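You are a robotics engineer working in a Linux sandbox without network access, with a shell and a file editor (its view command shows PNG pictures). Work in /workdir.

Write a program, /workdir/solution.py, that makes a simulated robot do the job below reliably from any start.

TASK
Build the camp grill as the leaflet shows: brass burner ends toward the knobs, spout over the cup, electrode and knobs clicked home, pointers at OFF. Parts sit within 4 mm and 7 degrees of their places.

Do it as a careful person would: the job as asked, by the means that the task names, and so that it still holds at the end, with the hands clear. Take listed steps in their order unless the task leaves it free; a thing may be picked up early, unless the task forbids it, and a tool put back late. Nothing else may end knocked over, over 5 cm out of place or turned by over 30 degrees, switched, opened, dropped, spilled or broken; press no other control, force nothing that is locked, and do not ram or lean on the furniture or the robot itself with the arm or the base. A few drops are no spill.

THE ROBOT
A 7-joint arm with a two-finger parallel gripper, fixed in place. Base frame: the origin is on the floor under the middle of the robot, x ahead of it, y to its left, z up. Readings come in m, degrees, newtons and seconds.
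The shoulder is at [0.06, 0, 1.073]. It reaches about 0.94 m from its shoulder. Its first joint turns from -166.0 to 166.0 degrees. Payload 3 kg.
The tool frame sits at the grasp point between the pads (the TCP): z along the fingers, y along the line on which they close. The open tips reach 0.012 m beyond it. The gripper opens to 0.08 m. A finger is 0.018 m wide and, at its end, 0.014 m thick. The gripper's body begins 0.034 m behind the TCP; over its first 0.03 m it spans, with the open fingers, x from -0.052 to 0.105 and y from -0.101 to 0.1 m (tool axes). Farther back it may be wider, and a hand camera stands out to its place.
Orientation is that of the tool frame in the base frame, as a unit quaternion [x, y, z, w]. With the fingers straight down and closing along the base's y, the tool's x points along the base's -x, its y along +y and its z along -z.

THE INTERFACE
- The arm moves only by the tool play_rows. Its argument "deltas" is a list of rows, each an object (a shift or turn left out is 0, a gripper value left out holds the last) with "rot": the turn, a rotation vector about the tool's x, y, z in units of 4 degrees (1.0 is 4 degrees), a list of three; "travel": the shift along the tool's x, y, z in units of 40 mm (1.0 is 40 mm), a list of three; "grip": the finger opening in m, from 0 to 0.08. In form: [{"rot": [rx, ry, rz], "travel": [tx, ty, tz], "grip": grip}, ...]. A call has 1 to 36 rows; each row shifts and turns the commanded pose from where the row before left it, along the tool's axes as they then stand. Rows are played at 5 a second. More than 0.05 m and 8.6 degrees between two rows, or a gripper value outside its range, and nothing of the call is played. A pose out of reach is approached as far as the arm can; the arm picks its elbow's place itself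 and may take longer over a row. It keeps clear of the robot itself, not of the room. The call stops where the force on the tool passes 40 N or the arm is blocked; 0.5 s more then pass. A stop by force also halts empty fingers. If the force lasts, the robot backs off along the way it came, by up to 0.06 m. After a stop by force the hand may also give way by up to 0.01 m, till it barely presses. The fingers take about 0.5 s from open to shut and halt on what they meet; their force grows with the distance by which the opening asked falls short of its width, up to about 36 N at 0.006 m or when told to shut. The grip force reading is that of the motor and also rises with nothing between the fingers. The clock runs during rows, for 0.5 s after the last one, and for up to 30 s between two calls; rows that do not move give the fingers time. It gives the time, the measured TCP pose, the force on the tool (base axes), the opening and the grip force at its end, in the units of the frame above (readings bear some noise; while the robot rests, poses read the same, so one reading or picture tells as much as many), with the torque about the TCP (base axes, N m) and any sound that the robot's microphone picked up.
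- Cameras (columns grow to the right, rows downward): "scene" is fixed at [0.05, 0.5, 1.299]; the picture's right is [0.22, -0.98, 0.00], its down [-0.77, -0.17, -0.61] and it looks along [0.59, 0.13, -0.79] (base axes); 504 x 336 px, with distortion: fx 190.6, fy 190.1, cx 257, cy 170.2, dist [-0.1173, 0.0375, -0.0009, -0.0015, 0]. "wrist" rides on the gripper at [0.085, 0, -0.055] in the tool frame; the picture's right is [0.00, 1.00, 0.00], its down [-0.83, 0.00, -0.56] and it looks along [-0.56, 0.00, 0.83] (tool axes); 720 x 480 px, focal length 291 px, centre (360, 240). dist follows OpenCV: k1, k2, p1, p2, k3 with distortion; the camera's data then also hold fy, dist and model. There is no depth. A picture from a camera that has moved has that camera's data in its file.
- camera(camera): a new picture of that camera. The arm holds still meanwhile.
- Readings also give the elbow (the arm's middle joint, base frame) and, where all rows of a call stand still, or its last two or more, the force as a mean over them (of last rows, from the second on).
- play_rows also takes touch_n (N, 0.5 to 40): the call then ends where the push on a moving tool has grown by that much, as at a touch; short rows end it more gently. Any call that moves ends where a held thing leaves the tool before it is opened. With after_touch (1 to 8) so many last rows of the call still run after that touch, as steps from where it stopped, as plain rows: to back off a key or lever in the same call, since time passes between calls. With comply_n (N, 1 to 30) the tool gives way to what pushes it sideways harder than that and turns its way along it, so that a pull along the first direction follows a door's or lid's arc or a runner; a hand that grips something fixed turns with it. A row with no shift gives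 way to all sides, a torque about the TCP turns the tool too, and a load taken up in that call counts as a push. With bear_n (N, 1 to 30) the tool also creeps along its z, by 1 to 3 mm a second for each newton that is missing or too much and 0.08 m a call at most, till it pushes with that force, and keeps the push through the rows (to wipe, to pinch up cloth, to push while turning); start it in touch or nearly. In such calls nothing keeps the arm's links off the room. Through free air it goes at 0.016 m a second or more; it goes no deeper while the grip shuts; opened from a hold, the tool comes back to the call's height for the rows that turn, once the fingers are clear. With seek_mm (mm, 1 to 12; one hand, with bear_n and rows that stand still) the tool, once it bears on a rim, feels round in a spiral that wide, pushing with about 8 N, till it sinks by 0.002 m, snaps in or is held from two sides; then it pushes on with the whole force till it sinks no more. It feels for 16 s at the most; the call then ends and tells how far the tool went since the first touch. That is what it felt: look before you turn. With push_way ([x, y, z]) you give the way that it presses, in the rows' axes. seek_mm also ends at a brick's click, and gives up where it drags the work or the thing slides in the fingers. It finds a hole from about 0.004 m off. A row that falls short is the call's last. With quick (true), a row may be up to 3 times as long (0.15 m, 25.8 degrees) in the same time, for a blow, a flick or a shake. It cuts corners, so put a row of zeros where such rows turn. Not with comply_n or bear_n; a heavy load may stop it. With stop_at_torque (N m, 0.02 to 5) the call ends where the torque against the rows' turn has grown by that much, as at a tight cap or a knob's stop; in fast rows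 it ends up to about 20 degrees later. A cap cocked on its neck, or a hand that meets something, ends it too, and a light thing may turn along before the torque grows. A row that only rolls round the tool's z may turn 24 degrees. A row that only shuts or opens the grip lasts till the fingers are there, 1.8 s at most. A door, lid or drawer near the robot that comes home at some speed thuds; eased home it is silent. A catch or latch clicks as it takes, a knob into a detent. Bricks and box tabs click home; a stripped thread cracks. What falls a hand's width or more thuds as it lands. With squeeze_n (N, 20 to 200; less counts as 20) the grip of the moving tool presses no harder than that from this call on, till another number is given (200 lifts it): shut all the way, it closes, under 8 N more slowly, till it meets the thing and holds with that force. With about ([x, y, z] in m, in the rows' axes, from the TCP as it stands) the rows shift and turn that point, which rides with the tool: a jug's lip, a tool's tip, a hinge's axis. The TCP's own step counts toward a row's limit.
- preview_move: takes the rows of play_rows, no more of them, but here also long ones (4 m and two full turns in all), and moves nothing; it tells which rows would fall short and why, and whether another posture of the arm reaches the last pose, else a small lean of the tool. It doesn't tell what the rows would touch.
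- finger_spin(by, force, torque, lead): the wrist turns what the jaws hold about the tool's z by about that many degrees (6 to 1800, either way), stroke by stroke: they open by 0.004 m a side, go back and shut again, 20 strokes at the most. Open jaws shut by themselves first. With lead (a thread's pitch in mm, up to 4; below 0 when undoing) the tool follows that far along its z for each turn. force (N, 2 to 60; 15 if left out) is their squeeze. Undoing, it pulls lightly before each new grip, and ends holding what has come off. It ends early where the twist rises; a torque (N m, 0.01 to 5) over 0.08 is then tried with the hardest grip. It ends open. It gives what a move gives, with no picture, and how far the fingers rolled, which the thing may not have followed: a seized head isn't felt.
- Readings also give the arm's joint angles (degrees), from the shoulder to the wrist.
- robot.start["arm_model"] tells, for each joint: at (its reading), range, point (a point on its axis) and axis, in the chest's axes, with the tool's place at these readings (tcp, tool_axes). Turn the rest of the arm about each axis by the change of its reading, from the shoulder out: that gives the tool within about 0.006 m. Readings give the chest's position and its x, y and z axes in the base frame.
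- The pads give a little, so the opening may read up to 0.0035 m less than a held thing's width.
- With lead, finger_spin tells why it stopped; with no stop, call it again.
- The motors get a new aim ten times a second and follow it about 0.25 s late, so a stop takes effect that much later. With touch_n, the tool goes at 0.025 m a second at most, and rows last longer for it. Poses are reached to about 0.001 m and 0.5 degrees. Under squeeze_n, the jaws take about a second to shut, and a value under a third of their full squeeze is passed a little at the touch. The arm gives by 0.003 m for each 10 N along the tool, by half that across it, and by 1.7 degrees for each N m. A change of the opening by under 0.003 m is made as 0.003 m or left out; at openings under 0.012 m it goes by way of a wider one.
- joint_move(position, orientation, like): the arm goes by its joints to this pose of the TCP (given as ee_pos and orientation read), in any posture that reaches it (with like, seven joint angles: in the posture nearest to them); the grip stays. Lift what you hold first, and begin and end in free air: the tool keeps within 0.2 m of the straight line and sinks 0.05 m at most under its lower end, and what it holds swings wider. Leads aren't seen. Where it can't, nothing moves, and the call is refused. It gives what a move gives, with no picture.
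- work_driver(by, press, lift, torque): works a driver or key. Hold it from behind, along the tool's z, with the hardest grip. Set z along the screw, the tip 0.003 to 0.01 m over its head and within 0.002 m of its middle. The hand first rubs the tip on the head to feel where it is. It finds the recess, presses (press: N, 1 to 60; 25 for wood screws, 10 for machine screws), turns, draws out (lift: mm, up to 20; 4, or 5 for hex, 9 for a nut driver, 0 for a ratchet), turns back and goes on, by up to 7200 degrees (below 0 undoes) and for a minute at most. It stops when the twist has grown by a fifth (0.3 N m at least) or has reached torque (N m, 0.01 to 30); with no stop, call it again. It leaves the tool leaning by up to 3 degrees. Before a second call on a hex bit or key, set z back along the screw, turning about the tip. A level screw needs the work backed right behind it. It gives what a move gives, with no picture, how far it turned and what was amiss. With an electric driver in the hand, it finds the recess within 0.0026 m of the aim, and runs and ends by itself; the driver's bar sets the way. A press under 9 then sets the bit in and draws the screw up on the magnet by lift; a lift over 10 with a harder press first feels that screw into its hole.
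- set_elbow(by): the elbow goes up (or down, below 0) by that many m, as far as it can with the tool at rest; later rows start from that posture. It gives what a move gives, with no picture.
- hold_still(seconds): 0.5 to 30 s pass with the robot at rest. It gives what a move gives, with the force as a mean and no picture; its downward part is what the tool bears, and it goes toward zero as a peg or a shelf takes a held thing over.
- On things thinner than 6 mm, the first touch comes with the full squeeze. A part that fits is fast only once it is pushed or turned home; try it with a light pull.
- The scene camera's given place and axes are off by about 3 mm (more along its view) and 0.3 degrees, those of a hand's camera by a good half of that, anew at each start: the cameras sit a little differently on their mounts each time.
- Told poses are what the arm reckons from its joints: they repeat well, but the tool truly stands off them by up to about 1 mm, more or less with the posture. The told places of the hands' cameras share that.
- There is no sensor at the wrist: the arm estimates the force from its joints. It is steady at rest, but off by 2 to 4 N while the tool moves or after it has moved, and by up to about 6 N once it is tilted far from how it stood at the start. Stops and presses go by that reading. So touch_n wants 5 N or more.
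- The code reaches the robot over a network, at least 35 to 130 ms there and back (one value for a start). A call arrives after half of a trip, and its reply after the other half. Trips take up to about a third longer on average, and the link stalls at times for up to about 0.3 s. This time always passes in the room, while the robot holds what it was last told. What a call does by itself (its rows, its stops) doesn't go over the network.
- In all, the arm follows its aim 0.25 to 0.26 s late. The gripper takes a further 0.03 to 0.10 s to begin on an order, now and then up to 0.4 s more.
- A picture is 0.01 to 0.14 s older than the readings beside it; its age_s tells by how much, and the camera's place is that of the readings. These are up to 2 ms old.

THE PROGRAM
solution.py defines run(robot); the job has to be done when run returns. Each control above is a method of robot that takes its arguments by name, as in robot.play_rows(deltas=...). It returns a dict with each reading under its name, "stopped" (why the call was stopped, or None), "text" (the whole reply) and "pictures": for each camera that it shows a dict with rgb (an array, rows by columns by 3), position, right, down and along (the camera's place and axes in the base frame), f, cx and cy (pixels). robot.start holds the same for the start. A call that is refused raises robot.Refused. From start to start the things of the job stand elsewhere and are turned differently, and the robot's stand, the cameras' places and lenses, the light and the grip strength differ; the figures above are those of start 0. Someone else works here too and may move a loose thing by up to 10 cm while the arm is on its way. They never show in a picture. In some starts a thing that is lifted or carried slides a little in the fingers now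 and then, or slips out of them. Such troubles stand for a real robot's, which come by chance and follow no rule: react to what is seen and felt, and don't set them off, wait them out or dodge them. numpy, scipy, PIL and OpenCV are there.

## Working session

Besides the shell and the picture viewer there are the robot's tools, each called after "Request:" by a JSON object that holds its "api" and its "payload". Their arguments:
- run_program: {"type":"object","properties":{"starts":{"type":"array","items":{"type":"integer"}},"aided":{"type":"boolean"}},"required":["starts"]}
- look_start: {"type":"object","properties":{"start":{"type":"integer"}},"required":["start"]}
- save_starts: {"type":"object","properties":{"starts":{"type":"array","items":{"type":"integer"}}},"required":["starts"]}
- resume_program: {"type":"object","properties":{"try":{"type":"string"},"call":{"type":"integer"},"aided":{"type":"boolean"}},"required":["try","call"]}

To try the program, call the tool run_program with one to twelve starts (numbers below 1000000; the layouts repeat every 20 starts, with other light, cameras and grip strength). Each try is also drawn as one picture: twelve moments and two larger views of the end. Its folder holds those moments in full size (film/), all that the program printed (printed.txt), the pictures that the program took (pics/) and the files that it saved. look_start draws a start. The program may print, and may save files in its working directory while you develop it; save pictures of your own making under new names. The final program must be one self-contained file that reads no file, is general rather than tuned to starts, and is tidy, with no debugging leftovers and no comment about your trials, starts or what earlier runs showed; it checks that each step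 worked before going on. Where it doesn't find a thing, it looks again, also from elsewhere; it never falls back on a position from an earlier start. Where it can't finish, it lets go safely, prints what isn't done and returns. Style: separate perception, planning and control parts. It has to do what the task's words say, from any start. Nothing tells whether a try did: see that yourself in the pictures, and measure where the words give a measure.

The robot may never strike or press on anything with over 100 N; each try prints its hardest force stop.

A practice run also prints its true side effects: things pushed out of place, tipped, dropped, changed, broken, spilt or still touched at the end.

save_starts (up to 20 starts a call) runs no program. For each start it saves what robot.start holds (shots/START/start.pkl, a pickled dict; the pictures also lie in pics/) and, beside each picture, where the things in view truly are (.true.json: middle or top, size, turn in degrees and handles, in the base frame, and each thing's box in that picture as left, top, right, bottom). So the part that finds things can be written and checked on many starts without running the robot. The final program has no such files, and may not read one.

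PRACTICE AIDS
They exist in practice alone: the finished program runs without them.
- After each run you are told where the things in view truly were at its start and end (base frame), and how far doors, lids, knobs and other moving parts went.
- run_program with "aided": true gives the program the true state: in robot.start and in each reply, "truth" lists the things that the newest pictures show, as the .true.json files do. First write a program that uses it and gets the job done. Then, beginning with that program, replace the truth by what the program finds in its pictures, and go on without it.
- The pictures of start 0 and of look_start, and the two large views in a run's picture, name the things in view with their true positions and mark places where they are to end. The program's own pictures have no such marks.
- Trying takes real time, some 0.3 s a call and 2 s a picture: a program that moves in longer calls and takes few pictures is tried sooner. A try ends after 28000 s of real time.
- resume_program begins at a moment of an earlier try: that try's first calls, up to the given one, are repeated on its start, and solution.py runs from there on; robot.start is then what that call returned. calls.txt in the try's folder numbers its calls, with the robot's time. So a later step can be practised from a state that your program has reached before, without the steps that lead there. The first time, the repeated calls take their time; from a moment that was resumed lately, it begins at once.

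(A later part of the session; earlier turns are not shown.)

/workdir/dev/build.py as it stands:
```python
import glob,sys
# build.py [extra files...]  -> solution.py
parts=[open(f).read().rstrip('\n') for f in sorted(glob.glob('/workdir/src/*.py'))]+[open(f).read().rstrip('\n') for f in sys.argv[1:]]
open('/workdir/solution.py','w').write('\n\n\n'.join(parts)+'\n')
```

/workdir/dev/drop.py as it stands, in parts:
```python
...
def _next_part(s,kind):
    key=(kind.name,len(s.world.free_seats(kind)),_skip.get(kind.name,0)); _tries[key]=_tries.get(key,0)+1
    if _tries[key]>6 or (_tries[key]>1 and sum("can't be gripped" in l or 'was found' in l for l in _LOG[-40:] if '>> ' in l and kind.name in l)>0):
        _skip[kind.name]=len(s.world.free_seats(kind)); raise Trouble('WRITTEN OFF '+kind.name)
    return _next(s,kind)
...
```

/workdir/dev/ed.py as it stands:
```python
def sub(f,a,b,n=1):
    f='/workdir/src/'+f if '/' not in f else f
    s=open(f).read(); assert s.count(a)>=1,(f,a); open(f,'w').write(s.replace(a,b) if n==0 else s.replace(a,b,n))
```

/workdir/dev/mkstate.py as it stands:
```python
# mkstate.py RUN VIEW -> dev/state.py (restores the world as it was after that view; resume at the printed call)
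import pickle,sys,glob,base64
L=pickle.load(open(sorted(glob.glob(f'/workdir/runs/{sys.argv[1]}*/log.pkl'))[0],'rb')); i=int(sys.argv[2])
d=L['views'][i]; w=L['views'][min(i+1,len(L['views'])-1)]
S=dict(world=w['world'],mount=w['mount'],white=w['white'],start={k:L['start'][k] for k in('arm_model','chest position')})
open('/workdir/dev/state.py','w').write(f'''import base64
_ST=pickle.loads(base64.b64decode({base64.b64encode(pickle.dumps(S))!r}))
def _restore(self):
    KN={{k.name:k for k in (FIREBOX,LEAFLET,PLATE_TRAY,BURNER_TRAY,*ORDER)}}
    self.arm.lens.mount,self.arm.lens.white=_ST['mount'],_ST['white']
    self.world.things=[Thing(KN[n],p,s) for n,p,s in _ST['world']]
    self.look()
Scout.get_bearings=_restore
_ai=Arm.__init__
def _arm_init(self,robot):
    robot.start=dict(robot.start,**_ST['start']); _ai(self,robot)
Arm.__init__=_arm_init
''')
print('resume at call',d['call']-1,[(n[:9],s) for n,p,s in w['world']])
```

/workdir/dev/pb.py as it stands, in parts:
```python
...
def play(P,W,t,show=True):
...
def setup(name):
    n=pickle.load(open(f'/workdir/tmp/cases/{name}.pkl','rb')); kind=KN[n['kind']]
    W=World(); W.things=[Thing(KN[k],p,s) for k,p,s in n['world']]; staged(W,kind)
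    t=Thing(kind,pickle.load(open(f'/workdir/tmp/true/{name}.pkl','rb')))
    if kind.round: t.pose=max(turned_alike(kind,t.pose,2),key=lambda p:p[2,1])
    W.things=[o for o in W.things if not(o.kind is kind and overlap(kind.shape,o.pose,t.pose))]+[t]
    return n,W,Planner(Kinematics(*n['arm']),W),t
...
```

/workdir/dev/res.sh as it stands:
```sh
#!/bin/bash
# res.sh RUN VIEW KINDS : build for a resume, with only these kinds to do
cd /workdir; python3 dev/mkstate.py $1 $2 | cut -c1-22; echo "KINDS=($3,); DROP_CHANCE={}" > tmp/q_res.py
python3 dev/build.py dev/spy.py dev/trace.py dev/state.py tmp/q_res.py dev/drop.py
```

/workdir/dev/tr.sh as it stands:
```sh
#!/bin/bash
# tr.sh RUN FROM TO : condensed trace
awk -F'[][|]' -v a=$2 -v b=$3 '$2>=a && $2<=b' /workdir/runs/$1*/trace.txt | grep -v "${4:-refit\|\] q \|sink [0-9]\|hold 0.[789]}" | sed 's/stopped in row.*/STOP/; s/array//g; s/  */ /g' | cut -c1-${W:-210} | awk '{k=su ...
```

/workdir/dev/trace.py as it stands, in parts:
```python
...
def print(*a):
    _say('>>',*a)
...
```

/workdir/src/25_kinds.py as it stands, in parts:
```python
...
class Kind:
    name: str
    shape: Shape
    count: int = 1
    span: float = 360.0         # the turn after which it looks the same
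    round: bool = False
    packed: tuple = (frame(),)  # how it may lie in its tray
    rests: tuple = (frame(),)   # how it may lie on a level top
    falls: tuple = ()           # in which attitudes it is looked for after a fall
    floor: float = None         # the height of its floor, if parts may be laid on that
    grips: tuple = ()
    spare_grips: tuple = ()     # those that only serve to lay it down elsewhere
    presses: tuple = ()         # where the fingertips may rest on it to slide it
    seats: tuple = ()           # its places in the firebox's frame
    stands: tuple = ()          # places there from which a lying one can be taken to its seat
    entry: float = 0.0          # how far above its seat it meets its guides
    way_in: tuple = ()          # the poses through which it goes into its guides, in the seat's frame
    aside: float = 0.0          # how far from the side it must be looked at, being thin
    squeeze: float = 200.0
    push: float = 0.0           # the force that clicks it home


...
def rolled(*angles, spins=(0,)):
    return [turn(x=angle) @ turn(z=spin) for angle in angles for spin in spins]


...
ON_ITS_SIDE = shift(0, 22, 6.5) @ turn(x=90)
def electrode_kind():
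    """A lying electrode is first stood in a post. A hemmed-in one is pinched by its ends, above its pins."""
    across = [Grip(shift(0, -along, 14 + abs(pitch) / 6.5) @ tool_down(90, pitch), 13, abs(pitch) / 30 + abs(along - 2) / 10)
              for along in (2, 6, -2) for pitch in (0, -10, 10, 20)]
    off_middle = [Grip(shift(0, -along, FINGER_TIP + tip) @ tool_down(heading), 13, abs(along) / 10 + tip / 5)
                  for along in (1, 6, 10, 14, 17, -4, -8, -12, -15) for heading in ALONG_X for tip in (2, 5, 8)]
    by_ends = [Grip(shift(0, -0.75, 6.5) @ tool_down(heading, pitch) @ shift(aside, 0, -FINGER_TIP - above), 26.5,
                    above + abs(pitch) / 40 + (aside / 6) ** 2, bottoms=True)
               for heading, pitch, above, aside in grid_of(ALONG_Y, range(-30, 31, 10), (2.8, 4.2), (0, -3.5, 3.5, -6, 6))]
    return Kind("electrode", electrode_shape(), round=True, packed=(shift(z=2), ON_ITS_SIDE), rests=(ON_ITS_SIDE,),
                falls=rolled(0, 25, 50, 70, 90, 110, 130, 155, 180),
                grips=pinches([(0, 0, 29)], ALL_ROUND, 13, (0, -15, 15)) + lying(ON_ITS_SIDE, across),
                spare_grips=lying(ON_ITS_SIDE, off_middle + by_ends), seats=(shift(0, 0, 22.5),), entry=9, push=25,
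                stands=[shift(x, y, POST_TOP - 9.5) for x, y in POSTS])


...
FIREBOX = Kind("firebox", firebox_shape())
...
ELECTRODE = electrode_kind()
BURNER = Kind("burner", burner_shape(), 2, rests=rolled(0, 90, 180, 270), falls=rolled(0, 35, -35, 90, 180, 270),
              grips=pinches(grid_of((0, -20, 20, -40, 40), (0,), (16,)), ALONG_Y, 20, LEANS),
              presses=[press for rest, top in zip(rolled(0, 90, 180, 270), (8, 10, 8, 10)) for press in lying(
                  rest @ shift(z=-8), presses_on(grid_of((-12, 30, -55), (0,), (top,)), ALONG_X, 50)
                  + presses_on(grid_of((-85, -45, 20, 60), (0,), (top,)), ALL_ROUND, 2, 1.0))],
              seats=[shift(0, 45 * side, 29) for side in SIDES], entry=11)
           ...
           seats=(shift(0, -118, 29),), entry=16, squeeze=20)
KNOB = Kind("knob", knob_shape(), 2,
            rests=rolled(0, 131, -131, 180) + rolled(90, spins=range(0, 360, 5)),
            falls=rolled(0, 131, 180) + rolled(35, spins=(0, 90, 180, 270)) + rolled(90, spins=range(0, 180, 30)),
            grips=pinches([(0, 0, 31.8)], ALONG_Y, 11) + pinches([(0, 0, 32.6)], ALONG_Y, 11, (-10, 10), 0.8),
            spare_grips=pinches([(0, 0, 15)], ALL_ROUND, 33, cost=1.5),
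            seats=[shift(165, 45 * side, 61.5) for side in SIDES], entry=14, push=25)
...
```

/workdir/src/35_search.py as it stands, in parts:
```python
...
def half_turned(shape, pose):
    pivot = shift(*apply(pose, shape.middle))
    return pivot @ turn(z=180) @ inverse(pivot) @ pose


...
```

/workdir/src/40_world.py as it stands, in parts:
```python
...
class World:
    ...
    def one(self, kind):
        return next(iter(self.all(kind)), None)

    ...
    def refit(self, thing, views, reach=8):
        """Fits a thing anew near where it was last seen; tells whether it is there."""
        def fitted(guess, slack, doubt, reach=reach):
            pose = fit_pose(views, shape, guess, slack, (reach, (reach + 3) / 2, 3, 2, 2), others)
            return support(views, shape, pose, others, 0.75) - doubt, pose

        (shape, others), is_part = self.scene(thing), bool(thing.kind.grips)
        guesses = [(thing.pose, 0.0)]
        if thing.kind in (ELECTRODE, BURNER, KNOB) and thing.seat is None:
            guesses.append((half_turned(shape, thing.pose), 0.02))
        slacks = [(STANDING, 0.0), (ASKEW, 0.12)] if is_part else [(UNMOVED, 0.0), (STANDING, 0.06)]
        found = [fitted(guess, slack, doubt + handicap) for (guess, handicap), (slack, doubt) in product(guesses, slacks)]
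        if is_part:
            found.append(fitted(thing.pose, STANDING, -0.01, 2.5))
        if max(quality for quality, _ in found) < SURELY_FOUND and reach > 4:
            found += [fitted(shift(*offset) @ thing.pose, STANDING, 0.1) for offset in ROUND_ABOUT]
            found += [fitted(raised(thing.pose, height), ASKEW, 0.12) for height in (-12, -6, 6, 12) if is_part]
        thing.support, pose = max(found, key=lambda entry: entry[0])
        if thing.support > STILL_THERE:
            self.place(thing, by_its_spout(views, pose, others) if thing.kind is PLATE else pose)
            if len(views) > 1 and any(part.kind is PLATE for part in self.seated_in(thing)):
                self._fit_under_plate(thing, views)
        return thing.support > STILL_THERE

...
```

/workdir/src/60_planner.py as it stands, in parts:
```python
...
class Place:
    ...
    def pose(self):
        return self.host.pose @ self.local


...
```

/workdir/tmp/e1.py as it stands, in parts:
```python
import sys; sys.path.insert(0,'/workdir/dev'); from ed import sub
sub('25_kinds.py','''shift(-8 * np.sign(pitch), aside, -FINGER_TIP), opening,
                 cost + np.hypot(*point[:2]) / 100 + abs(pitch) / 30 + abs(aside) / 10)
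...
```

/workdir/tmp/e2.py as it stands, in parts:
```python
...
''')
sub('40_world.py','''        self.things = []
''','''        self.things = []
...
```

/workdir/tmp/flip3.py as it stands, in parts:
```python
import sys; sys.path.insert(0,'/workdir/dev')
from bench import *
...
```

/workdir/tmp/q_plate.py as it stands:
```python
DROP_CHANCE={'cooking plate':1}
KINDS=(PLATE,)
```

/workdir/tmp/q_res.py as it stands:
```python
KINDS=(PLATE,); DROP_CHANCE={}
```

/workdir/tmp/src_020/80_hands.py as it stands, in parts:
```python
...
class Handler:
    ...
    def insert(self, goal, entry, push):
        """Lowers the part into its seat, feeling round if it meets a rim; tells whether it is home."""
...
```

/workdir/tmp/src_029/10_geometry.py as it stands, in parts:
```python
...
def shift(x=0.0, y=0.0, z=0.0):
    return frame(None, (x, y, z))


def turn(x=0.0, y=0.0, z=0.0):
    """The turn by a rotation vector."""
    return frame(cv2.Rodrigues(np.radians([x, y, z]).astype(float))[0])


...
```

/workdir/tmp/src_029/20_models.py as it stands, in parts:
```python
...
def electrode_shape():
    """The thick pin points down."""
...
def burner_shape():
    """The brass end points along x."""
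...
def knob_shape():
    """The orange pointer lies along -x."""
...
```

```bash
cd /workdir/dev; export OMP_NUM_THREADS=1; python3 - <<'E'
import sys; sys.path.insert(0,'/workdir/dev')
from ed import sub
sub('40_world.py','''        if thing.kind in (ELECTRODE, BURNER, KNOB) and thing.seat is None:
            guesses.append((half_turned(shape, thing.pose), 0.02))
''','''        if thing.kind.reversal is not None and thing.seat is None:
            guesses.append((thing.pose @ thing.kind.reversal, 0.02))
''')
sub('25_kinds.py','''    round: bool = False
''','''    round: bool = False
    reversal: np.ndarray = None  # the turn after which it looks only nearly the same
''')
sub('25_kinds.py','''    return Kind("electrode", electrode_shape(), round=True, packed=(shift(z=2), ON_ITS_SIDE), rests=(ON_ITS_SIDE,),
                falls=rolled(0, 25, 50, 70, 90, 110, 130, 155, 180),''','''    return Kind("electrode", electrode_shape(), round=True, reversal=shift(z=45.5) @ turn(y=180),
                packed=(shift(z=2), ON_ITS_SIDE), rests=(ON_ITS_SIDE,), falls=rolled(0, 25, 50, 70, 90, 110, 130, 155, 180),''')
sub('25_kinds.py','''BURNER = Kind("burner", burner_shape(), 2, rests=rolled(0, 90, 180, 270), falls=rolled(0, 35, -35, 90, 180, 270),
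''','''BURNER = Kind("burner", burner_shape(), 2, reversal=turn(z=180),
              rests=rolled(0, 90, 180, 270), falls=rolled(0, 35, -35, 90, 180, 270),
''')
sub('25_kinds.py','''KNOB = Kind("knob", knob_shape(), 2,
''','''KNOB = Kind("knob", knob_shape(), 2, reversal=turn(z=180),
''')
E
cd ..; python3 dev/build.py dev/spy.py dev/trace.py tmp/q_plate.py dev/drop.py; cat > tmp/dbg2.py <<'E'
import sys; sys.path.insert(0,'/workdir/dev')
from pb import *
n,W,P,t=setup('027_6_0'); fb=W.one(FIREBOX)
for st in ELECTRODE.stands:
    t.pose=fb.pose@st@ELECTRODE.reversal; t.pose[2,3]-=0; print(play(P,W,t))
E
cd dev; python3 ../tmp/dbg2.py
```

```text
['cooking118(13.5 w13+14 p15)', 'firebox0(1.8 w13+14 p0)', 'seat(0.0 w13+14 p0)']
['cooking118(13.5 w13+14 p30)', 'firebox0(1.8 w13+14 p0)', 'seat(0.0 w13+14 p0)']
['cooking118(13.6 w13+14 p15)', 'firebox0(1.8 w13+14 p0)', 'seat(0.0 w13+14 p0)']
['cooking118(13.6 w13+14 p15)', 'firebox0(1.8 w13+14 p0)', 'seat(0.0 w13+14 p0)']
```

Request:
{"api": "run_program", "payload": {"starts": [5,11,7,13], "aided": true}}

```text
start 5: the program ran to its end; ended at 313 s after 153 calls; force stops 0; side effects: none; picture: runs/036_start5/film.png
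truly, at the start (base frame, m): camp grill firebox middle [0.421, 0.35, 0.781], turned -45.0 degrees; burner tube middle [0.55, 0.027, 0.752], turned -45.0 degrees; flame shield middle [0.629, 0.106, 0.753], turned -45.0 degrees; burner tube middle [0.586, 0.063, 0.752], turned -45.0 degrees; flame shield middle [0.679, 0.156, 0.753], turned -45.0 degrees; long wind guard middle [0.288, 0.677, 0.778], turned -45.0 degrees; short wind guard middle [0.73, 0.235, 0.778], turned -45.0 degrees; short wind guard middle [0.732, 0.18, 0.778], turned -45.0 degrees; small grease cup middle [0.153, 0.419, 0.762], turned -45.0 degrees; small cooking plate middle [0.195, 0.584, 0.759], turned -45.0 degrees; camp grill knob middle [0.021, 0.552, 0.758], turned -45.0 degrees; camp grill knob middle [0.066, 0.506, 0.758], turned -45.0 degrees; white spark electrode middle [0.117, 0.486, 0.751], turned 70.0 degrees
truly, at the end (base frame, m): camp grill firebox middle [0.421, 0.35, 0.781], turned -45.0 degrees; burner tube middle [0.55, 0.027, 0.752], turned -45.0 degrees; flame shield middle [0.629, 0.106, 0.753], turned -45.0 degrees; burner tube middle [0.586, 0.063, 0.752], turned -45.0 degrees; flame shield middle [0.679, 0.156, 0.753], turned -45.0 degrees; long wind guard middle [0.287, 0.676, 0.778], turned -45.0 degrees; short wind guard middle [0.73, 0.235, 0.778], turned -45.0 degrees; short wind guard middle [0.732, 0.18, 0.778], turned -45.0 degrees; small grease cup middle [0.153, 0.417, 0.762], turned -42.0 degrees; small cooking plate middle [0.408, 0.375, 0.829], turned -45.0 degrees; camp grill knob middle [0.02, 0.55, 0.758], turned -44.0 degrees; camp grill knob middle [0.066, 0.506, 0.758], turned -45.0 degrees; white spark electrode middle [0.117, 0.486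, 0.751], turned 70.0 degrees; camp grill leaflet middle [0.642, 0.58, 0.873], turned -59.0 degrees; burner tray middle [0.643, 0.12, 0.751], turned -45.0 degrees; camp grill plate tray middle [0.187, 0.576, 0.751], turned -45.0 degrees
DROP cooking plate | grill is built

start 11: the program ran to its end; ended at 344 s after 170 calls; force stops 0; side effects: none; picture: runs/036_start11/film.png
truly, at the start (base frame, m): camp grill firebox middle [0.405, 0.276, 0.781], turned -45.0 degrees; burner tube middle [0.55, -0.044, 0.752], turned -45.0 degrees; flame shield middle [0.629, 0.035, 0.753], turned -45.0 degrees; burner tube middle [0.586, -0.008, 0.752], turned -45.0 degrees; flame shield middle [0.679, 0.085, 0.753], turned -45.0 degrees; long wind guard middle [0.288, 0.606, 0.778], turned -45.0 degrees; short wind guard middle [0.73, 0.164, 0.778], turned -45.0 degrees; short wind guard middle [0.732, 0.11, 0.778], turned -45.0 degrees; small grease cup middle [0.153, 0.349, 0.762], turned -45.0 degrees; small cooking plate middle [0.195, 0.513, 0.759], turned -45.0 degrees; camp grill knob middle [0.021, 0.481, 0.758], turned -45.0 degrees; camp grill knob middle [0.066, 0.436, 0.758], turned -45.0 degrees; white spark electrode middle [0.105, 0.419, 0.75], turned -34.0 degrees; burner tray middle [0.643, 0.049, 0.751], turned -45.0 degrees
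truly, at the end (base frame, m): camp grill firebox middle [0.405, 0.276, 0.781], turned -45.0 degrees; burner tube middle [0.55, -0.044, 0.752], turned -45.0 degrees; flame shield middle [0.629, 0.035, 0.753], turned -45.0 degrees; burner tube middle [0.586, -0.008, 0.752], turned -45.0 degrees; flame shield middle [0.679, 0.085, 0.753], turned -45.0 degrees; long wind guard middle [0.288, 0.606, 0.778], turned -45.0 degrees; short wind guard middle [0.73, 0.164, 0.778], turned -45.0 degrees; short wind guard middle [0.732, 0.11, 0.778], turned -45.0 degrees; small grease cup middle [0.153, 0.349, 0.762], turned -45.0 degrees; small cooking plate middle [0.393, 0.302, 0.829], turned -45.0 degrees; camp grill knob middle [0.021, 0.481, 0.758], turned -45.0 degrees; camp grill knob middle [0.066, 0.436, 0.758], turned -45.0 degrees; white spark electrode middle [0.105, 0.419, 0.75], turned -34.0 degrees; camp grill leaflet middle [0.682, 0.436, 0.873], turned -51.0 degrees; camp grill plate tray middle [0.187, 0.506, 0.751], turned -45.0 degrees; burner tray middle [0.643, 0.049, 0.751], turned -45.0 degrees
DROP cooking plate | cooking plate amiss | grill is built

start 7: the program ran to its end; ended at 309 s after 148 calls; force stops 0; side effects: none; picture: runs/036_start7/film.png
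truly, at the start (base frame, m): camp grill firebox middle [0.556, 0.34, 0.781], turned -46.0 degrees; burner tube middle [0.692, 0.027, 0.752], turned -45.0 degrees; flame shield middle [0.771, 0.106, 0.753], turned -45.0 degrees; burner tube middle [0.728, 0.063, 0.752], turned -45.0 degrees; flame shield middle [0.82, 0.156, 0.753], turned -45.0 degrees; long wind guard middle [0.429, 0.677, 0.778], turned -45.0 degrees; short wind guard middle [0.871, 0.235, 0.778], turned -45.0 degrees; short wind guard middle [0.873, 0.18, 0.778], turned -45.0 degrees; small grease cup middle [0.295, 0.419, 0.762], turned -45.0 degrees; small cooking plate middle [0.337, 0.584, 0.759], turned -45.0 degrees; camp grill knob middle [0.168, 0.559, 0.758], turned 82.0 degrees; camp grill knob middle [0.211, 0.518, 0.758], turned 48.0 degrees; white spark electrode middle [0.246, 0.489, 0.75], turned -122.0 degrees
truly, at the end (base frame, m): camp grill firebox middle [0.556, 0.34, 0.781], turned -46.0 degrees; burner tube middle [0.692, 0.027, 0.752], turned -45.0 degrees; flame shield middle [0.771, 0.106, 0.753], turned -45.0 degrees; burner tube middle [0.728, 0.063, 0.752], turned -45.0 degrees; flame shield middle [0.82, 0.156, 0.753], turned -45.0 degrees; long wind guard middle [0.429, 0.677, 0.778], turned -45.0 degrees; short wind guard middle [0.871, 0.235, 0.778], turned -45.0 degrees; short wind guard middle [0.873, 0.18, 0.778], turned -45.0 degrees; small grease cup middle [0.303, 0.404, 0.762], turned -45.0 degrees; small cooking plate middle [0.544, 0.366, 0.829], turned -47.0 degrees; camp grill knob middle [0.167, 0.559, 0.758], turned 83.0 degrees; camp grill knob middle [0.182, 0.518, 0.758], turned 74.0 degrees; camp grill leaflet middle [0.789, 0.564, 0.873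], turned -38.0 degrees; burner tray middle [0.785, 0.12, 0.751], turned -45.0 degrees; camp grill plate tray middle [0.329, 0.576, 0.751], turned -45.0 degrees
DROP cooking plate | grill is built

start 13: the program ran to its end; ended at 299 s after 145 calls; force stops 0; side effects: none; picture: runs/036_start13/film.png
truly, at the start (base frame, m): camp grill firebox middle [0.398, 0.333, 0.781], turned -134.0 degrees; burner tube middle [0.515, 0.062, 0.752], turned -45.0 degrees; flame shield middle [0.594, 0.141, 0.753], turned -45.0 degrees; burner tube middle [0.551, 0.098, 0.752], turned -45.0 degrees; flame shield middle [0.644, 0.191, 0.753], turned -45.0 degrees; long wind guard middle [0.253, 0.712, 0.778], turned -45.0 degrees; short wind guard middle [0.694, 0.27, 0.778], turned -45.0 degrees; short wind guard middle [0.697, 0.216, 0.778], turned -45.0 degrees; small grease cup middle [0.118, 0.455, 0.762], turned -45.0 degrees; small cooking plate middle [0.16, 0.619, 0.759], turned -45.0 degrees; camp grill knob middle [-0.014, 0.587, 0.758], turned -45.0 degrees; camp grill knob middle [0.031, 0.542, 0.758], turned -45.0 degrees; camp grill leaflet middle [0.685, 0.517, 0.873], turned -52.0 degrees
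truly, at the end (base frame, m): camp grill firebox middle [0.398, 0.333, 0.781], turned -134.0 degrees; burner tube middle [0.515, 0.062, 0.752], turned -45.0 degrees; flame shield middle [0.594, 0.141, 0.753], turned -45.0 degrees; burner tube middle [0.551, 0.098, 0.752], turned -45.0 degrees; flame shield middle [0.644, 0.191, 0.753], turned -45.0 degrees; long wind guard middle [0.253, 0.712, 0.778], turned -45.0 degrees; short wind guard middle [0.694, 0.27, 0.778], turned -45.0 degrees; short wind guard middle [0.697, 0.216, 0.778], turned -45.0 degrees; small grease cup middle [0.118, 0.455, 0.762], turned -45.0 degrees; small cooking plate middle [0.424, 0.346, 0.829], turned -134.0 degrees; camp grill knob middle [-0.014, 0.587, 0.758], turned -45.0 degrees; camp grill knob middle [0.031, 0.542, 0.758], turned -45.0 degrees; burner tray middle [0.608, 0.155, 0.751], turned -45.0 degrees; camp grill leaflet middle [0.685, 0.517, 0.873], turned -52.0 degrees; camp grill plate tray middle [0.152, 0.612, 0.751], turned -45.0 degrees
DROP cooking plate | grill is built
```

```bash
cd /workdir; dev/res.sh 034_start5 13 PLATE
```

```text
resume at call 66 [('f
```

Request:
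{"api": "resume_program", "payload": {"try": "034_start5", "call": 66, "aided": true}}

```text
start 5: the program ran to its end; ended at 268 s after 61 calls; force stops 0; side effects: none; picture: runs/037_start5/film.png
truly, at the start (base frame, m): camp grill firebox middle [0.421, 0.35, 0.781], turned -45.0 degrees; burner tube middle [0.55, 0.027, 0.752], turned -45.0 degrees; flame shield middle [0.629, 0.106, 0.753], turned -45.0 degrees; burner tube middle [0.586, 0.063, 0.752], turned -45.0 degrees; flame shield middle [0.679, 0.156, 0.753], turned -45.0 degrees; long wind guard middle [0.288, 0.677, 0.778], turned -45.0 degrees; short wind guard middle [0.73, 0.235, 0.778], turned -45.0 degrees; short wind guard middle [0.732, 0.18, 0.778], turned -45.0 degrees; small grease cup middle [0.153, 0.419, 0.762], turned -45.0 degrees; small cooking plate middle [0.195, 0.584, 0.759], turned -45.0 degrees; camp grill knob middle [0.021, 0.552, 0.758], turned -45.0 degrees; camp grill knob middle [0.066, 0.506, 0.758], turned -45.0 degrees; white spark electrode middle [0.117, 0.486, 0.751], turned 70.0 degrees
truly, at the end (base frame, m): camp grill firebox middle [0.421, 0.35, 0.781], turned -45.0 degrees; burner tube middle [0.55, 0.027, 0.752], turned -45.0 degrees; flame shield middle [0.629, 0.106, 0.753], turned -45.0 degrees; burner tube middle [0.586, 0.063, 0.752], turned -45.0 degrees; flame shield middle [0.679, 0.156, 0.753], turned -45.0 degrees; long wind guard middle [0.288, 0.677, 0.778], turned -45.0 degrees; short wind guard middle [0.73, 0.235, 0.778], turned -45.0 degrees; short wind guard middle [0.732, 0.18, 0.778], turned -45.0 degrees; small grease cup middle [0.153, 0.419, 0.762], turned -45.0 degrees; small cooking plate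 middle [0.29, 0.272, 0.787], turned -45.0 degrees; camp grill knob middle [0.021, 0.551, 0.758], turned -45.0 degrees; camp grill knob middle [0.066, 0.506, 0.758], turned -45.0 degrees; white spark electrode middle [0.117, 0.486, 0.751], turned 70.0 degrees; camp grill leaflet middle [0.642, 0.58, 0.873], turned -59.0 degrees; burner tray middle [0.643, 0.12, 0.751], turned -45.0 degrees; camp grill plate tray middle [0.187, 0.576, 0.751], turned -45.0 degrees
no cooking plate was found | WRITTEN OFF cooking plate | grill is built
```

```bash
cd /workdir; W=200 dev/tr.sh 037_start5 0 70 "refit [^c]\|\] q " | head -12; sed -i 's/if _tries\[key\]>6 or (_tries\[key\]>1 and sum(/if _tries[key]>6 or (_tries[key]>2 and sum(/' dev/drop.py; dev/res.sh 034_start5 13 PLATE
```

```text
[2|v0] >> no cooking plate was found
[2|v0] RECOVER no cooking plate was found None [388.5 387.3 902.6] None
[18|v3] stray cooking plate [('0.60', ([299.5, 282.3, 794.7]), '135 28'), ('-0.12', ([368. , 371.2, 829.4]), '45 176')] TRUE [([0.29, 0.272, 0.787], -45.0, 28)]
[31|v6] stray cooking plate [('0.54', ([299.7, 282. , 794.4]), '135 28')] TRUE [([0.29, 0.272, 0.787], -45.0, 28)]
[31|v6] refit cooking plate 0.61 [ -0.3 -0.1 0.1 0. -0. -180. ] z777.4
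[31|v6] >> WRITTEN OFF cooking plate
[31|v6] RECOVER WRITTEN OFF cooking plate None [298. 280.3 877.1] None
[47|v9] refit cooking plate 0.72 [-0.3 0.1 -0.1 0. -0. -0.1] z777.4
[61|v12] refit cooking plate 0.72 [-0.1 -0.3 -0.2 0. 0. 0. ] z777.2
[61|v12] >> the grill is built
[61|v12] cpu 87
resume at call 66 [('f
```

Request:
{"api": "resume_program", "payload": {"try": "034_start5", "call": 66, "aided": true}}

```text
start 5: the program ran to its end; ended at 309 s after 93 calls; force stops 0; side effects: none; picture: runs/038_start5/film.png
truly, at the start (base frame, m): camp grill firebox middle [0.421, 0.35, 0.781], turned -45.0 degrees; burner tube middle [0.55, 0.027, 0.752], turned -45.0 degrees; flame shield middle [0.629, 0.106, 0.753], turned -45.0 degrees; burner tube middle [0.586, 0.063, 0.752], turned -45.0 degrees; flame shield middle [0.679, 0.156, 0.753], turned -45.0 degrees; long wind guard middle [0.288, 0.677, 0.778], turned -45.0 degrees; short wind guard middle [0.73, 0.235, 0.778], turned -45.0 degrees; short wind guard middle [0.732, 0.18, 0.778], turned -45.0 degrees; small grease cup middle [0.153, 0.419, 0.762], turned -45.0 degrees; small cooking plate middle [0.195, 0.584, 0.759], turned -45.0 degrees; camp grill knob middle [0.021, 0.552, 0.758], turned -45.0 degrees; camp grill knob middle [0.066, 0.506, 0.758], turned -45.0 degrees; white spark electrode middle [0.117, 0.486, 0.751], turned 70.0 degrees
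truly, at the end (base frame, m): camp grill firebox middle [0.421, 0.35, 0.781], turned -45.0 degrees; burner tube middle [0.55, 0.027, 0.752], turned -45.0 degrees; flame shield middle [0.629, 0.106, 0.753], turned -45.0 degrees; burner tube middle [0.586, 0.063, 0.752], turned -45.0 degrees; flame shield middle [0.679, 0.156, 0.753], turned -45.0 degrees; long wind guard middle [0.288, 0.677, 0.778], turned -45.0 degrees; short wind guard middle [0.73, 0.235, 0.778], turned -45.0 degrees; short wind guard middle [0.732, 0.18, 0.778], turned -45.0 degrees; small grease cup middle [0.153, 0.419, 0.762], turned -45.0 degrees; small cooking plate middle [0.408, 0.376, 0.829], turned -45.0 degrees; camp grill knob middle [0.021, 0.551, 0.758], turned -45.0 degrees; camp grill knob middle [0.066, 0.506, 0.758], turned -45.0 degrees; white spark electrode middle [0.117, 0.486, 0.751], turned 70.0 degrees; camp grill leaflet middle [0.642, 0.58, 0.873], turned -59.0 degrees; burner tray middle [0.643, 0.12, 0.751], turned -45.0 degrees; camp grill plate tray middle [0.187, 0.576, 0.751], turned -45.0 degrees
no cooking plate was found | grill is built
```

```bash
cd /workdir; dev/res.sh 034_start11 13 PLATE
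```

```text
resume at call 66 [('f
```

Request:
{"api": "resume_program", "payload": {"try": "034_start11", "call": 66, "aided": true}}

```text
start 11: the program ran to its end; ended at 298 s after 87 calls; force stops 0; side effects: none; picture: runs/039_start11/film.png
truly, at the start (base frame, m): camp grill firebox middle [0.405, 0.276, 0.781], turned -45.0 degrees; burner tube middle [0.55, -0.044, 0.752], turned -45.0 degrees; flame shield middle [0.629, 0.035, 0.753], turned -45.0 degrees; burner tube middle [0.586, -0.008, 0.752], turned -45.0 degrees; flame shield middle [0.679, 0.085, 0.753], turned -45.0 degrees; long wind guard middle [0.288, 0.606, 0.778], turned -45.0 degrees; short wind guard middle [0.73, 0.164, 0.778], turned -45.0 degrees; short wind guard middle [0.732, 0.11, 0.778], turned -45.0 degrees; small grease cup middle [0.153, 0.349, 0.762], turned -45.0 degrees; small cooking plate middle [0.195, 0.513, 0.759], turned -45.0 degrees; camp grill knob middle [0.021, 0.481, 0.758], turned -45.0 degrees; camp grill knob middle [0.066, 0.436, 0.758], turned -45.0 degrees; white spark electrode middle [0.105, 0.419, 0.75], turned -34.0 degrees; burner tray middle [0.643, 0.049, 0.751], turned -45.0 degrees
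truly, at the end (base frame, m): camp grill firebox middle [0.405, 0.276, 0.781], turned -45.0 degrees; burner tube middle [0.55, -0.044, 0.752], turned -45.0 degrees; flame shield middle [0.629, 0.035, 0.753], turned -45.0 degrees; burner tube middle [0.586, -0.008, 0.752], turned -45.0 degrees; flame shield middle [0.679, 0.085, 0.753], turned -45.0 degrees; long wind guard middle [0.288, 0.606, 0.778], turned -45.0 degrees; short wind guard middle [0.73, 0.164, 0.778], turned -45.0 degrees; short wind guard middle [0.732, 0.11, 0.778], turned -45.0 degrees; small grease cup middle [0.153, 0.349, 0.762], turned -45.0 degrees; small cooking plate middle [0.393, 0.303, 0.829], turned -45.0 degrees; camp grill knob middle [0.021, 0.481, 0.758], turned -45.0 degrees; camp grill knob middle [0.066, 0.436, 0.758], turned -45.0 degrees; white spark electrode middle [0.105, 0.419, 0.75], turned -34.0 degrees; camp grill leaflet middle [0.682, 0.436, 0.873], turned -51.0 degrees; camp grill plate tray middle [0.187, 0.506, 0.751], turned -45.0 degrees; burner tray middle [0.643, 0.049, 0.751], turned -45.0 degrees
no cooking plate was found | grill is built
```

```bash
cd /workdir; cat src/00_head.py src/10_geometry.py; sed -n 1,160p src/30_fit.py; sed -n 213,230p src/30_fit.py
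```

```text
"""Builds the camp grill with the wrist camera's help.

Order of work, as on the leaflet: electrode, burners, flame shields, grease cup,
knobs, cooking plate, wind guards.
"""

from contextlib import suppress
from copy import copy
from dataclasses import dataclass, replace
from functools import cached_property
from itertools import product

import cv2
import numpy as np
from scipy.ndimage import minimum_filter
from scipy.spatial import ConvexHull
from scipy.spatial.transform import Rotation
# ----------------------------------------------------------------------------
# Geometry: poses are 4 x 4 matrices, lengths are in mm and angles in degrees
# ----------------------------------------------------------------------------

UP = np.array([0.0, 0.0, 1.0])


def unit(v):
    v = np.asarray(v, float)
    return v / np.maximum(np.linalg.norm(v, axis=-1, keepdims=True), 1e-12)


def frame(rotation=None, position=(0, 0, 0)):
    pose = np.eye(4)
    if rotation is not None:
        pose[:3, :3] = rotation
    pose[:3, 3] = position
    return pose


def shift(x=0.0, y=0.0, z=0.0):
    return frame(None, (x, y, z))


def turn(x=0.0, y=0.0, z=0.0):
    """The turn by a rotation vector."""
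    return frame(cv2.Rodrigues(np.radians([x, y, z]).astype(float))[0])


def planar(x, y, z, yaw):
    return shift(x, y, z) @ turn(z=yaw)


def inverse(pose):
    return frame(pose[:3, :3].T, -pose[:3, :3].T @ pose[:3, 3])


def apply(pose, points):
    return np.asarray(points, float) @ pose[:3, :3].T + pose[:3, 3]


def rotation_vector(pose):
    return np.degrees(Rotation.from_matrix(pose[:3, :3]).as_rotvec())


def from_twist(twist):
    return shift(*twist[:3]) @ turn(*twist[3:])


def to_twist(pose):
    return np.r_[pose[:3, 3], rotation_vector(pose)]


def yaw_of(pose):
    return np.degrees(np.arctan2(pose[1, 0], pose[0, 0]))


def tilt_of(pose):
    return np.degrees(np.arccos(np.clip(pose[2, 2], -1, 1)))


def wrap(angle):
    return (angle + 180.0) % 360.0 - 180.0


def gap(a, b):
    """Distance and angle between two poses."""
    twist = to_twist(inverse(a) @ b)
    return np.linalg.norm(twist[:3]), np.linalg.norm(twist[3:])


def blend(a, b, share):
    between = a @ turn(*(share * rotation_vector(inverse(a) @ b)))
    between[:3, 3] = a[:3, 3] + share * (b[:3, 3] - a[:3, 3])
    return between


def raised(pose, height):
    return shift(z=height) @ pose


def grid_of(*axes):
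    """All combinations of the values, one in each row."""
    return np.stack(np.meshgrid(*axes, indexing="ij"), -1).reshape(-1, len(axes)).astype(float)


def ring_points(centre, axis, radius, count):
    """Points round an axis, with their tangents."""
    first = unit(np.cross(axis, np.eye(3)[np.abs(axis).argmin()]))
    second = np.cross(unit(axis), first)
    angle = (np.arange(count)[:, None] + 0.5) * 2 * np.pi / count
    return (centre + radius * (np.cos(angle) * first + np.sin(angle) * second),
            np.cos(angle) * second - np.sin(angle) * first)


class Shape:
    """A rigid thing: convex solids, the edges that show in pictures, and coloured spots."""

    def __init__(self, spacing):
        self.spacing = spacing
        self.planes, self.corners, self.rods, self.paints = [], [], [], []
        self.points = np.zeros((0, 3))
        self.tangents = np.zeros((0, 3))
        self.edge_ids = np.zeros(0, int)
        self.fine = np.zeros(0, bool)

    def _add_edge(self, points, tangents, fine=False):
        self.fine = np.r_[self.fine, np.full(len(points), fine)]
        number = self.edge_ids.max(initial=-1) + 1
        self.points = np.vstack([self.points, points])
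        self.tangents = np.vstack([self.tangents, np.broadcast_to(tangents, points.shape)])
        self.edge_ids = np.r_[self.edge_ids, np.full(len(points), number)]

    def _between(self, a, b):
        count = max(2, round(np.linalg.norm(b - a) / self.spacing))
        return a + (np.arange(count)[:, None] + 0.7) / (count + 0.4) * (b - a)

    def line(self, *corners, fine=False):
        """A fine edge counts only from close by, once the pose is nearly right."""
        corners = np.array(corners, float)
        for a, b in zip(corners[:-1], corners[1:]):
            self._add_edge(self._between(a, b), unit(b - a), fine)

    def loop(self, *corners):
        self.line(*corners, corners[0])

    def rectangle(self, xs, ys, z):
        self.loop((xs[0], ys[0], z), (xs[1], ys[0], z), (xs[1], ys[1], z), (xs[0], ys[1], z))

    def circle(self, centre, radius, axis=UP, fine=False):
        self._add_edge(*ring_points(centre, axis, radius, max(8, 2 * round(np.pi * radius / self.spacing))), fine)

    def solid(self, corners):
        corners = np.array(corners, float)
        self.planes.append(np.unique(ConvexHull(corners).equations.round(5), axis=0))
        self.corners.append(corners)

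    def block(self, xs, ys, zs):
        self.solid(grid_of(xs, ys, zs))

    def rod(self, a, b, radius, outline=True):
        """A cylinder from a to b; its outline depends on where it is seen from."""
        a, b = np.array(a, float), np.array(b, float)
        self.solid(np.vstack([ring_points(end, b - a, radius, 12)[0] for end in (a, b)]))
        if outline:
            self.rods.append((self._between(a, b), unit(b - a), radius))

    def paint(self, colour, xs, ys, zs):
        self.paints.append((colour, grid_of(xs, ys, zs)))

    def attach(self, other, pose, with_marks):
        """Takes in the solids of another shape, and its edges and colours if asked."""
        self.planes += [planes @ inverse(pose) for planes in other.planes]
        self.corners += [apply(pose, corners) for corners in other.corners]
        if with_marks:
            self._add_edge(apply(pose, other.points), other.tangents @ pose[:3, :3].T, other.fine)
            self.rods += [(apply(pose, core), pose[:3, :3] @ axis, radius) for core, axis, radius in other.rods]
            self.paints += [(colour, apply(pose, points)) for colour, points in other.paints]

    @cached_property
    def hull(self):
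        corners = np.vstack(self.corners)
        return corners[ConvexHull(corners).vertices]

    @cached_property
    def middle(self):
        return (self.hull.min(0) + self.hull.max(0)) / 2

    def edges_from(self, eye):
        """Edge points and their tangents, with the rods' outlines as seen from eye."""
        points, tangents = [self.points], [self.tangents]
        for core, axis, radius in self.rods:
            across = np.cross(axis, eye - core[0])
            share = radius / max(np.linalg.norm(across), 1e-6)
            if share < 0.7:
                for side in (-1, 1):
                    normal = share * np.cross(unit(across), axis) + side * np.sqrt(1 - share ** 2) * unit(across)
                    points.append(core + radius * normal)
                    tangents.append(np.tile(axis, (len(core), 1)))
        return np.vstack(points), np.vstack(tangents)

    def spots_from(self, eye):
        """For each colour, the spots that face the eye."""
        spots = {}
        for colour, points in self.paints:
            facing = ~self.hides(eye, points) & self.hides(eye, points + 2.2 * unit(points - eye))
            spots.setdefault(colour, []).extend(points[facing])
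        return {colour: np.array(points) for colour, points in spots.items() if points}

    def hides(self, eye, points, margin=-0.25):
        """Which points lie behind the solids, grown by margin, as seen from eye."""
        hidden = np.zeros(len(points), bool)
        rays = (points - eye).astype(np.float32)
        spans = np.maximum(np.linalg.norm(rays, axis=1), 1e-6)
        nearest = np.clip(rays @ (self.middle - eye) / spans ** 2, 0, 1)[:, None] * rays + eye - self.middle
        if not (np.linalg.norm(nearest, axis=1) < np.linalg.norm(self.hull - self.middle, axis=1).max() + 1).any():
            return hidden
        for planes in self.planes:
            room = (margin - planes[:, 3] - planes[:, :3] @ eye).astype(np.float32)[:, None]
            rate = planes[:, :3].astype(np.float32) @ rays.T
            rate[rate == 0] = 1e-9
            share = room / rate
            enter = np.where(rate < 0, share, 0).max(0)
            leave = np.where(rate > 0, share, 1).min(0)
            hidden |= np.maximum(enter, 0) < np.minimum(leave, 1)
        return hidden

    def holds(self, points, margin):
        """The share of the points that lie in the solids, grown by margin."""
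        return np.any([(planes[:, :3] @ points.T + planes[:, 3:]).max(0) < margin for planes in self.planes], 0).mean()

    def skin(self, spacing):
        """Points that cover the solids' faces, at most about spacing apart."""
        points = []
        for corners in self.corners:
            for a, b, c in corners[ConvexHull(corners).simplices]:
                counts = [int(np.linalg.norm(end - a) / spacing) + 2 for end in (b, c)]
                shares = grid_of(*(np.linspace(0, 1, count) for count in counts))
                shares[shares.sum(1) > 1] /= shares[shares.sum(1) > 1].sum(1, keepdims=True)
                points.append(a + shares @ [b - a, c - a])
        points = np.vstack(points)
        return points[np.unique(np.round(points / (0.7 * spacing)), axis=0, return_index=True)[1]]
# ----------------------------------------------------------------------------
# Perception: fitting the models to pictures
# ----------------------------------------------------------------------------

NOMINAL_MOUNT = frame(unit([[0, 1, 0], [-0.827, 0, -0.5623], [-0.5623, 0, 0.827]]).T, (85, 0, -55))

# Bounds of log(red / green), log(green / blue) and log(green), with the table as white.
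COLOURS = {
    "dark": ((-0.15, -0.20, -4.00), (0.16, 0.16, -0.70)),
    "steel": ((-0.10, -0.12, -0.70), (0.10, 0.14, 1.00)),
    "white": ((-0.10, -0.10, -0.40), (0.12, 0.20, 1.00)),
    "red": ((0.50, -0.20, -2.00), (1.20, 0.15, -0.30)),
    "tan": ((0.12, 0.23, -1.00), (0.26, 0.42, 0.00)),
    "brass": ((0.18, 0.75, -1.30), (0.50, 2.20, 0.40)),
    "orange": ((0.20, 0.55, -0.70), (0.55, 2.20, 0.70)),
}
COLOUR_BLUR = (0.05, 0.08, 0.2)


class Lens:
    """What is learnt about the wrist camera in a run: its place on the tool and its white."""

    def __init__(self):
        self.mount = NOMINAL_MOUNT
        self.white = np.full(3, 150.0)

    def likeness(self, rgb, colour):
        """How well raw pixel values match a named colour, from 0 to 1."""
        level = np.log((rgb + 4) / (self.white + 4)).astype(np.float32)
        features = (level[..., 0] - level[..., 1], level[..., 1] - level[..., 2], level[..., 1])
        excess = sum((np.maximum(np.maximum(low - value, value - high), 0) / blur) ** 2
                     for value, low, high, blur in zip(features, *COLOURS[colour], COLOUR_BLUR))
        return np.exp(-0.5 * excess)


class View:
    """A wrist picture with the tool's pose and the finger opening that go with it."""

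    def __init__(self, picture, tool, opening, lens):
        self.rgb = np.asarray(picture["rgb"])
        self.focal = float(picture["f"])
        self.centre = np.array([picture["cx"], picture["cy"]], float) - 0.5
        self.tool, self.opening, self.lens = tool, opening, lens
        self.size = np.array(self.rgb.shape[1::-1])
        self.gain = 200.0 / max(np.percentile(self.rgb[::4, ::4], 95), 20.0)
        self.image = cv2.GaussianBlur(self.rgb.astype(np.float32) * np.float32(self.gain), (0, 0), 0.6)
        self.riders = [(finger_shape(opening, 1.2), frame())]      # what rides on the tool and hides things
        self.fresh = np.ones(self.rgb.shape[:2], np.uint8)          # the pixels whose edges count

    @property
    def camera(self):
        return self.tool @ self.lens.mount

    def pixels(self, in_camera):
        return in_camera[..., :2] / np.maximum(in_camera[..., 2:], 1.0) * self.focal + self.centre

    def project(self, points):
        return self.pixels(apply(inverse(self.camera), points))

    def contains(self, pixels, border=4):
        return ((pixels > border) & (pixels < self.size - (border + 1, border + 14))).all(-1)

    def shows(self, points, others=()):
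        """Which points of the base frame are in the picture, with nothing known in front."""
        shown = self.contains(self.project(points))
        for shape, pose in [*((shape, self.tool @ pose) for shape, pose in self.riders), *others]:
            if shown.any():
                local = inverse(pose)
                shown[shown] = ~shape.hides(apply(local, self.camera[:3, 3]), apply(local, points[shown]), 0.3)
        return shown

    def colours(self, points):
        return sample(self.image, self.project(points)[None])[0] / self.gain


def sample(image, pixels):
    return cv2.remap(image, np.ascontiguousarray(pixels, np.float32), None, cv2.INTER_LINEAR,
                     borderMode=cv2.BORDER_REPLICATE)


def visible_edges(view, shape, pose, others=(), reach=2):
    """The model's edge points that the view should show: points, pixels, normals, indices."""
    to_camera = inverse(view.camera) @ pose
    eye = inverse(to_camera)[:3, 3]
    points, tangents = shape.edges_from(eye)
    pixels = view.pixels(apply(to_camera, points))
    along = view.pixels(apply(to_camera, points + tangents)) - pixels
    depth = apply(to_camera, points)[:, 2]
    keep = view.contains(pixels) & (np.linalg.norm(along, axis=1) * depth > 0.2 * view.focal)
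    keep[:len(shape.fine)] &= ~shape.fine | (reach * depth[:len(shape.fine)] < 1.6 * view.focal)
    keep[keep] = view.fresh[tuple(np.round(pixels[keep]).astype(int).T[::-1])] > 0
    keep[keep] = view.shows(apply(pose, points[keep]), others)
    keep[keep] = ~shape.hides(eye, points[keep])
    along = unit(along[keep])
    return points[keep], pixels[keep], np.c_[-along[:, 1], along[:, 0]], np.flatnonzero(keep)


def unexplained(view, things):
    """The view without the edges that the known things account for."""
    rest = copy(view)
    rest.fresh = view.fresh.copy()
    for k, (shape, pose) in enumerate(things):
        _, pixels, normals, _ = visible_edges(view, shape, pose, things[:k] + things[k + 1:])
        along = 4 * normals[:, ::-1] * (1, -1)
        cv2.polylines(rest.fresh, list(np.round(np.stack([pixels - along, pixels + along], 1)).astype(np.int32)), False, 0, 3)
    return rest


def nearest_edges(view, pixels, normals, reach):
    """Along each normal, the offset in pixels of the likeliest edge, and its strength."""
    steps = np.arange(-reach - 1.0, reach + 1.01, 0.5)
    line = pixels[:, None] + steps[None, :, None] * normals[:, None]
    along = np.c_[normals[:, 1], -normals[:, 0]][:, None]
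    profile = sum(sample(view.image, line + k * along) for k in (-1.5, -0.5, 0.5, 1.5)) / 4
    slope = np.linalg.norm(profile[:, 2:] - profile[:, :-2], axis=2) / np.sqrt(3)
    left, middle, right = slope[:, :-2], slope[:, 1:-1], slope[:, 2:]
    merit = np.sqrt(middle) * np.exp(-(steps[2:-2] / reach) ** 2) * ((middle >= left) & (middle > right))
    best = np.arange(len(pixels)), merit.argmax(1)
    bend = np.minimum(left[best] - 2 * middle[best] + right[best], -1e-6)
    offset = steps[2:-2][best[1]] + np.clip(0.25 * (left[best] - right[best]) / bend, -0.25, 0.25)
    level = profile[:, 2:-2].mean(2)[best]
    return offset, np.where(merit[best] > 0, middle[best] * np.sqrt(120.0 / (level + 20.0)), 0.0)


def match_edges(view, shape, pose, reach, others=()):
    """For each edge point: its place, how a shift moves it across the edge, the gap, a weight."""
    points, pixels, normals, _ = visible_edges(view, shape, pose, others, reach)
    if not len(points):
        return np.zeros((0, 3)), np.zeros((0, 3)), np.zeros(0), np.zeros(0)
    offset, strength = nearest_edges(view, pixels, normals, reach)
    seen = apply(inverse(view.camera) @ pose, points)
    slope = np.c_[normals, -(normals * seen[:, :2]).sum(1) / seen[:, 2]] * view.focal / seen[:, 2:]
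    return apply(pose, points), slope @ view.camera[:3, :3].T, offset, np.clip((strength - 1.5) / 6.0, 0.0, 1.0)


def match_all(views, shape, pose, reach, others=()):
    matches = [match_edges(view, shape, pose, reach, others) for view in views]
    return [np.concatenate(column) for column in zip(*matches)]


def by_twist(points, slope, pivot):
    """How a twist of the thing in the frame pivot moves its edge points."""
    slope = slope @ pivot[:3, :3]
    return np.c_[slope, np.radians(np.cross(apply(inverse(pivot), points), slope))]


def robust_solve(matrix, offset, weight, slack, home, scale):
    """Least squares, held toward home, that discounts edges which disagree with the rest."""
    stiffness = 1.0 / np.asarray(slack, float) ** 2
    step = np.zeros(matrix.shape[1])
    for _ in range(5):
        trust = weight / (1 + ((offset - matrix @ step) / scale) ** 2) ** 2
        normal = matrix.T @ (matrix * trust[:, None]) + np.diag(stiffness)
        step = np.linalg.solve(normal, matrix.T @ (trust * offset) + stiffness * home)
    return step


def fit_pose(views, shape, pose, slack, reaches=(6, 4, 3, 2, 2), others=(), pivot=None, anchor=None):
    """Moves the pose till the model's edges lie on those of the pictures.

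        home += [inverse(camera) @ tool @ lens.mount for camera, tool in zip(cameras, told)]
        step = robust_solve(*(np.concatenate(column) for column in zip(*equations)), slack,
                            np.concatenate([to_twist(way) for way in home]), 0.5 * reach).reshape(-1, 6)
        pose, lens.mount = pose @ from_twist(step[0]), lens.mount @ from_twist(step[1])
        cameras = [camera @ from_twist(step[1]) @ from_twist(own) for camera, own in zip(cameras, step[2:])]
        for view, camera in zip(views, cameras):
            view.tool = camera @ inverse(lens.mount)
    return pose


def table_white(views, points):
    """The colour of the bare table: the light share of what is seen at these points."""
    colours = np.vstack([view.colours(points[view.shows(points)]) for view in views])
    level = colours.min(1)
    low, high = np.percentile(level, [65, 90])
    return np.median(colours[(level >= low) & (level <= high)], 0)
```

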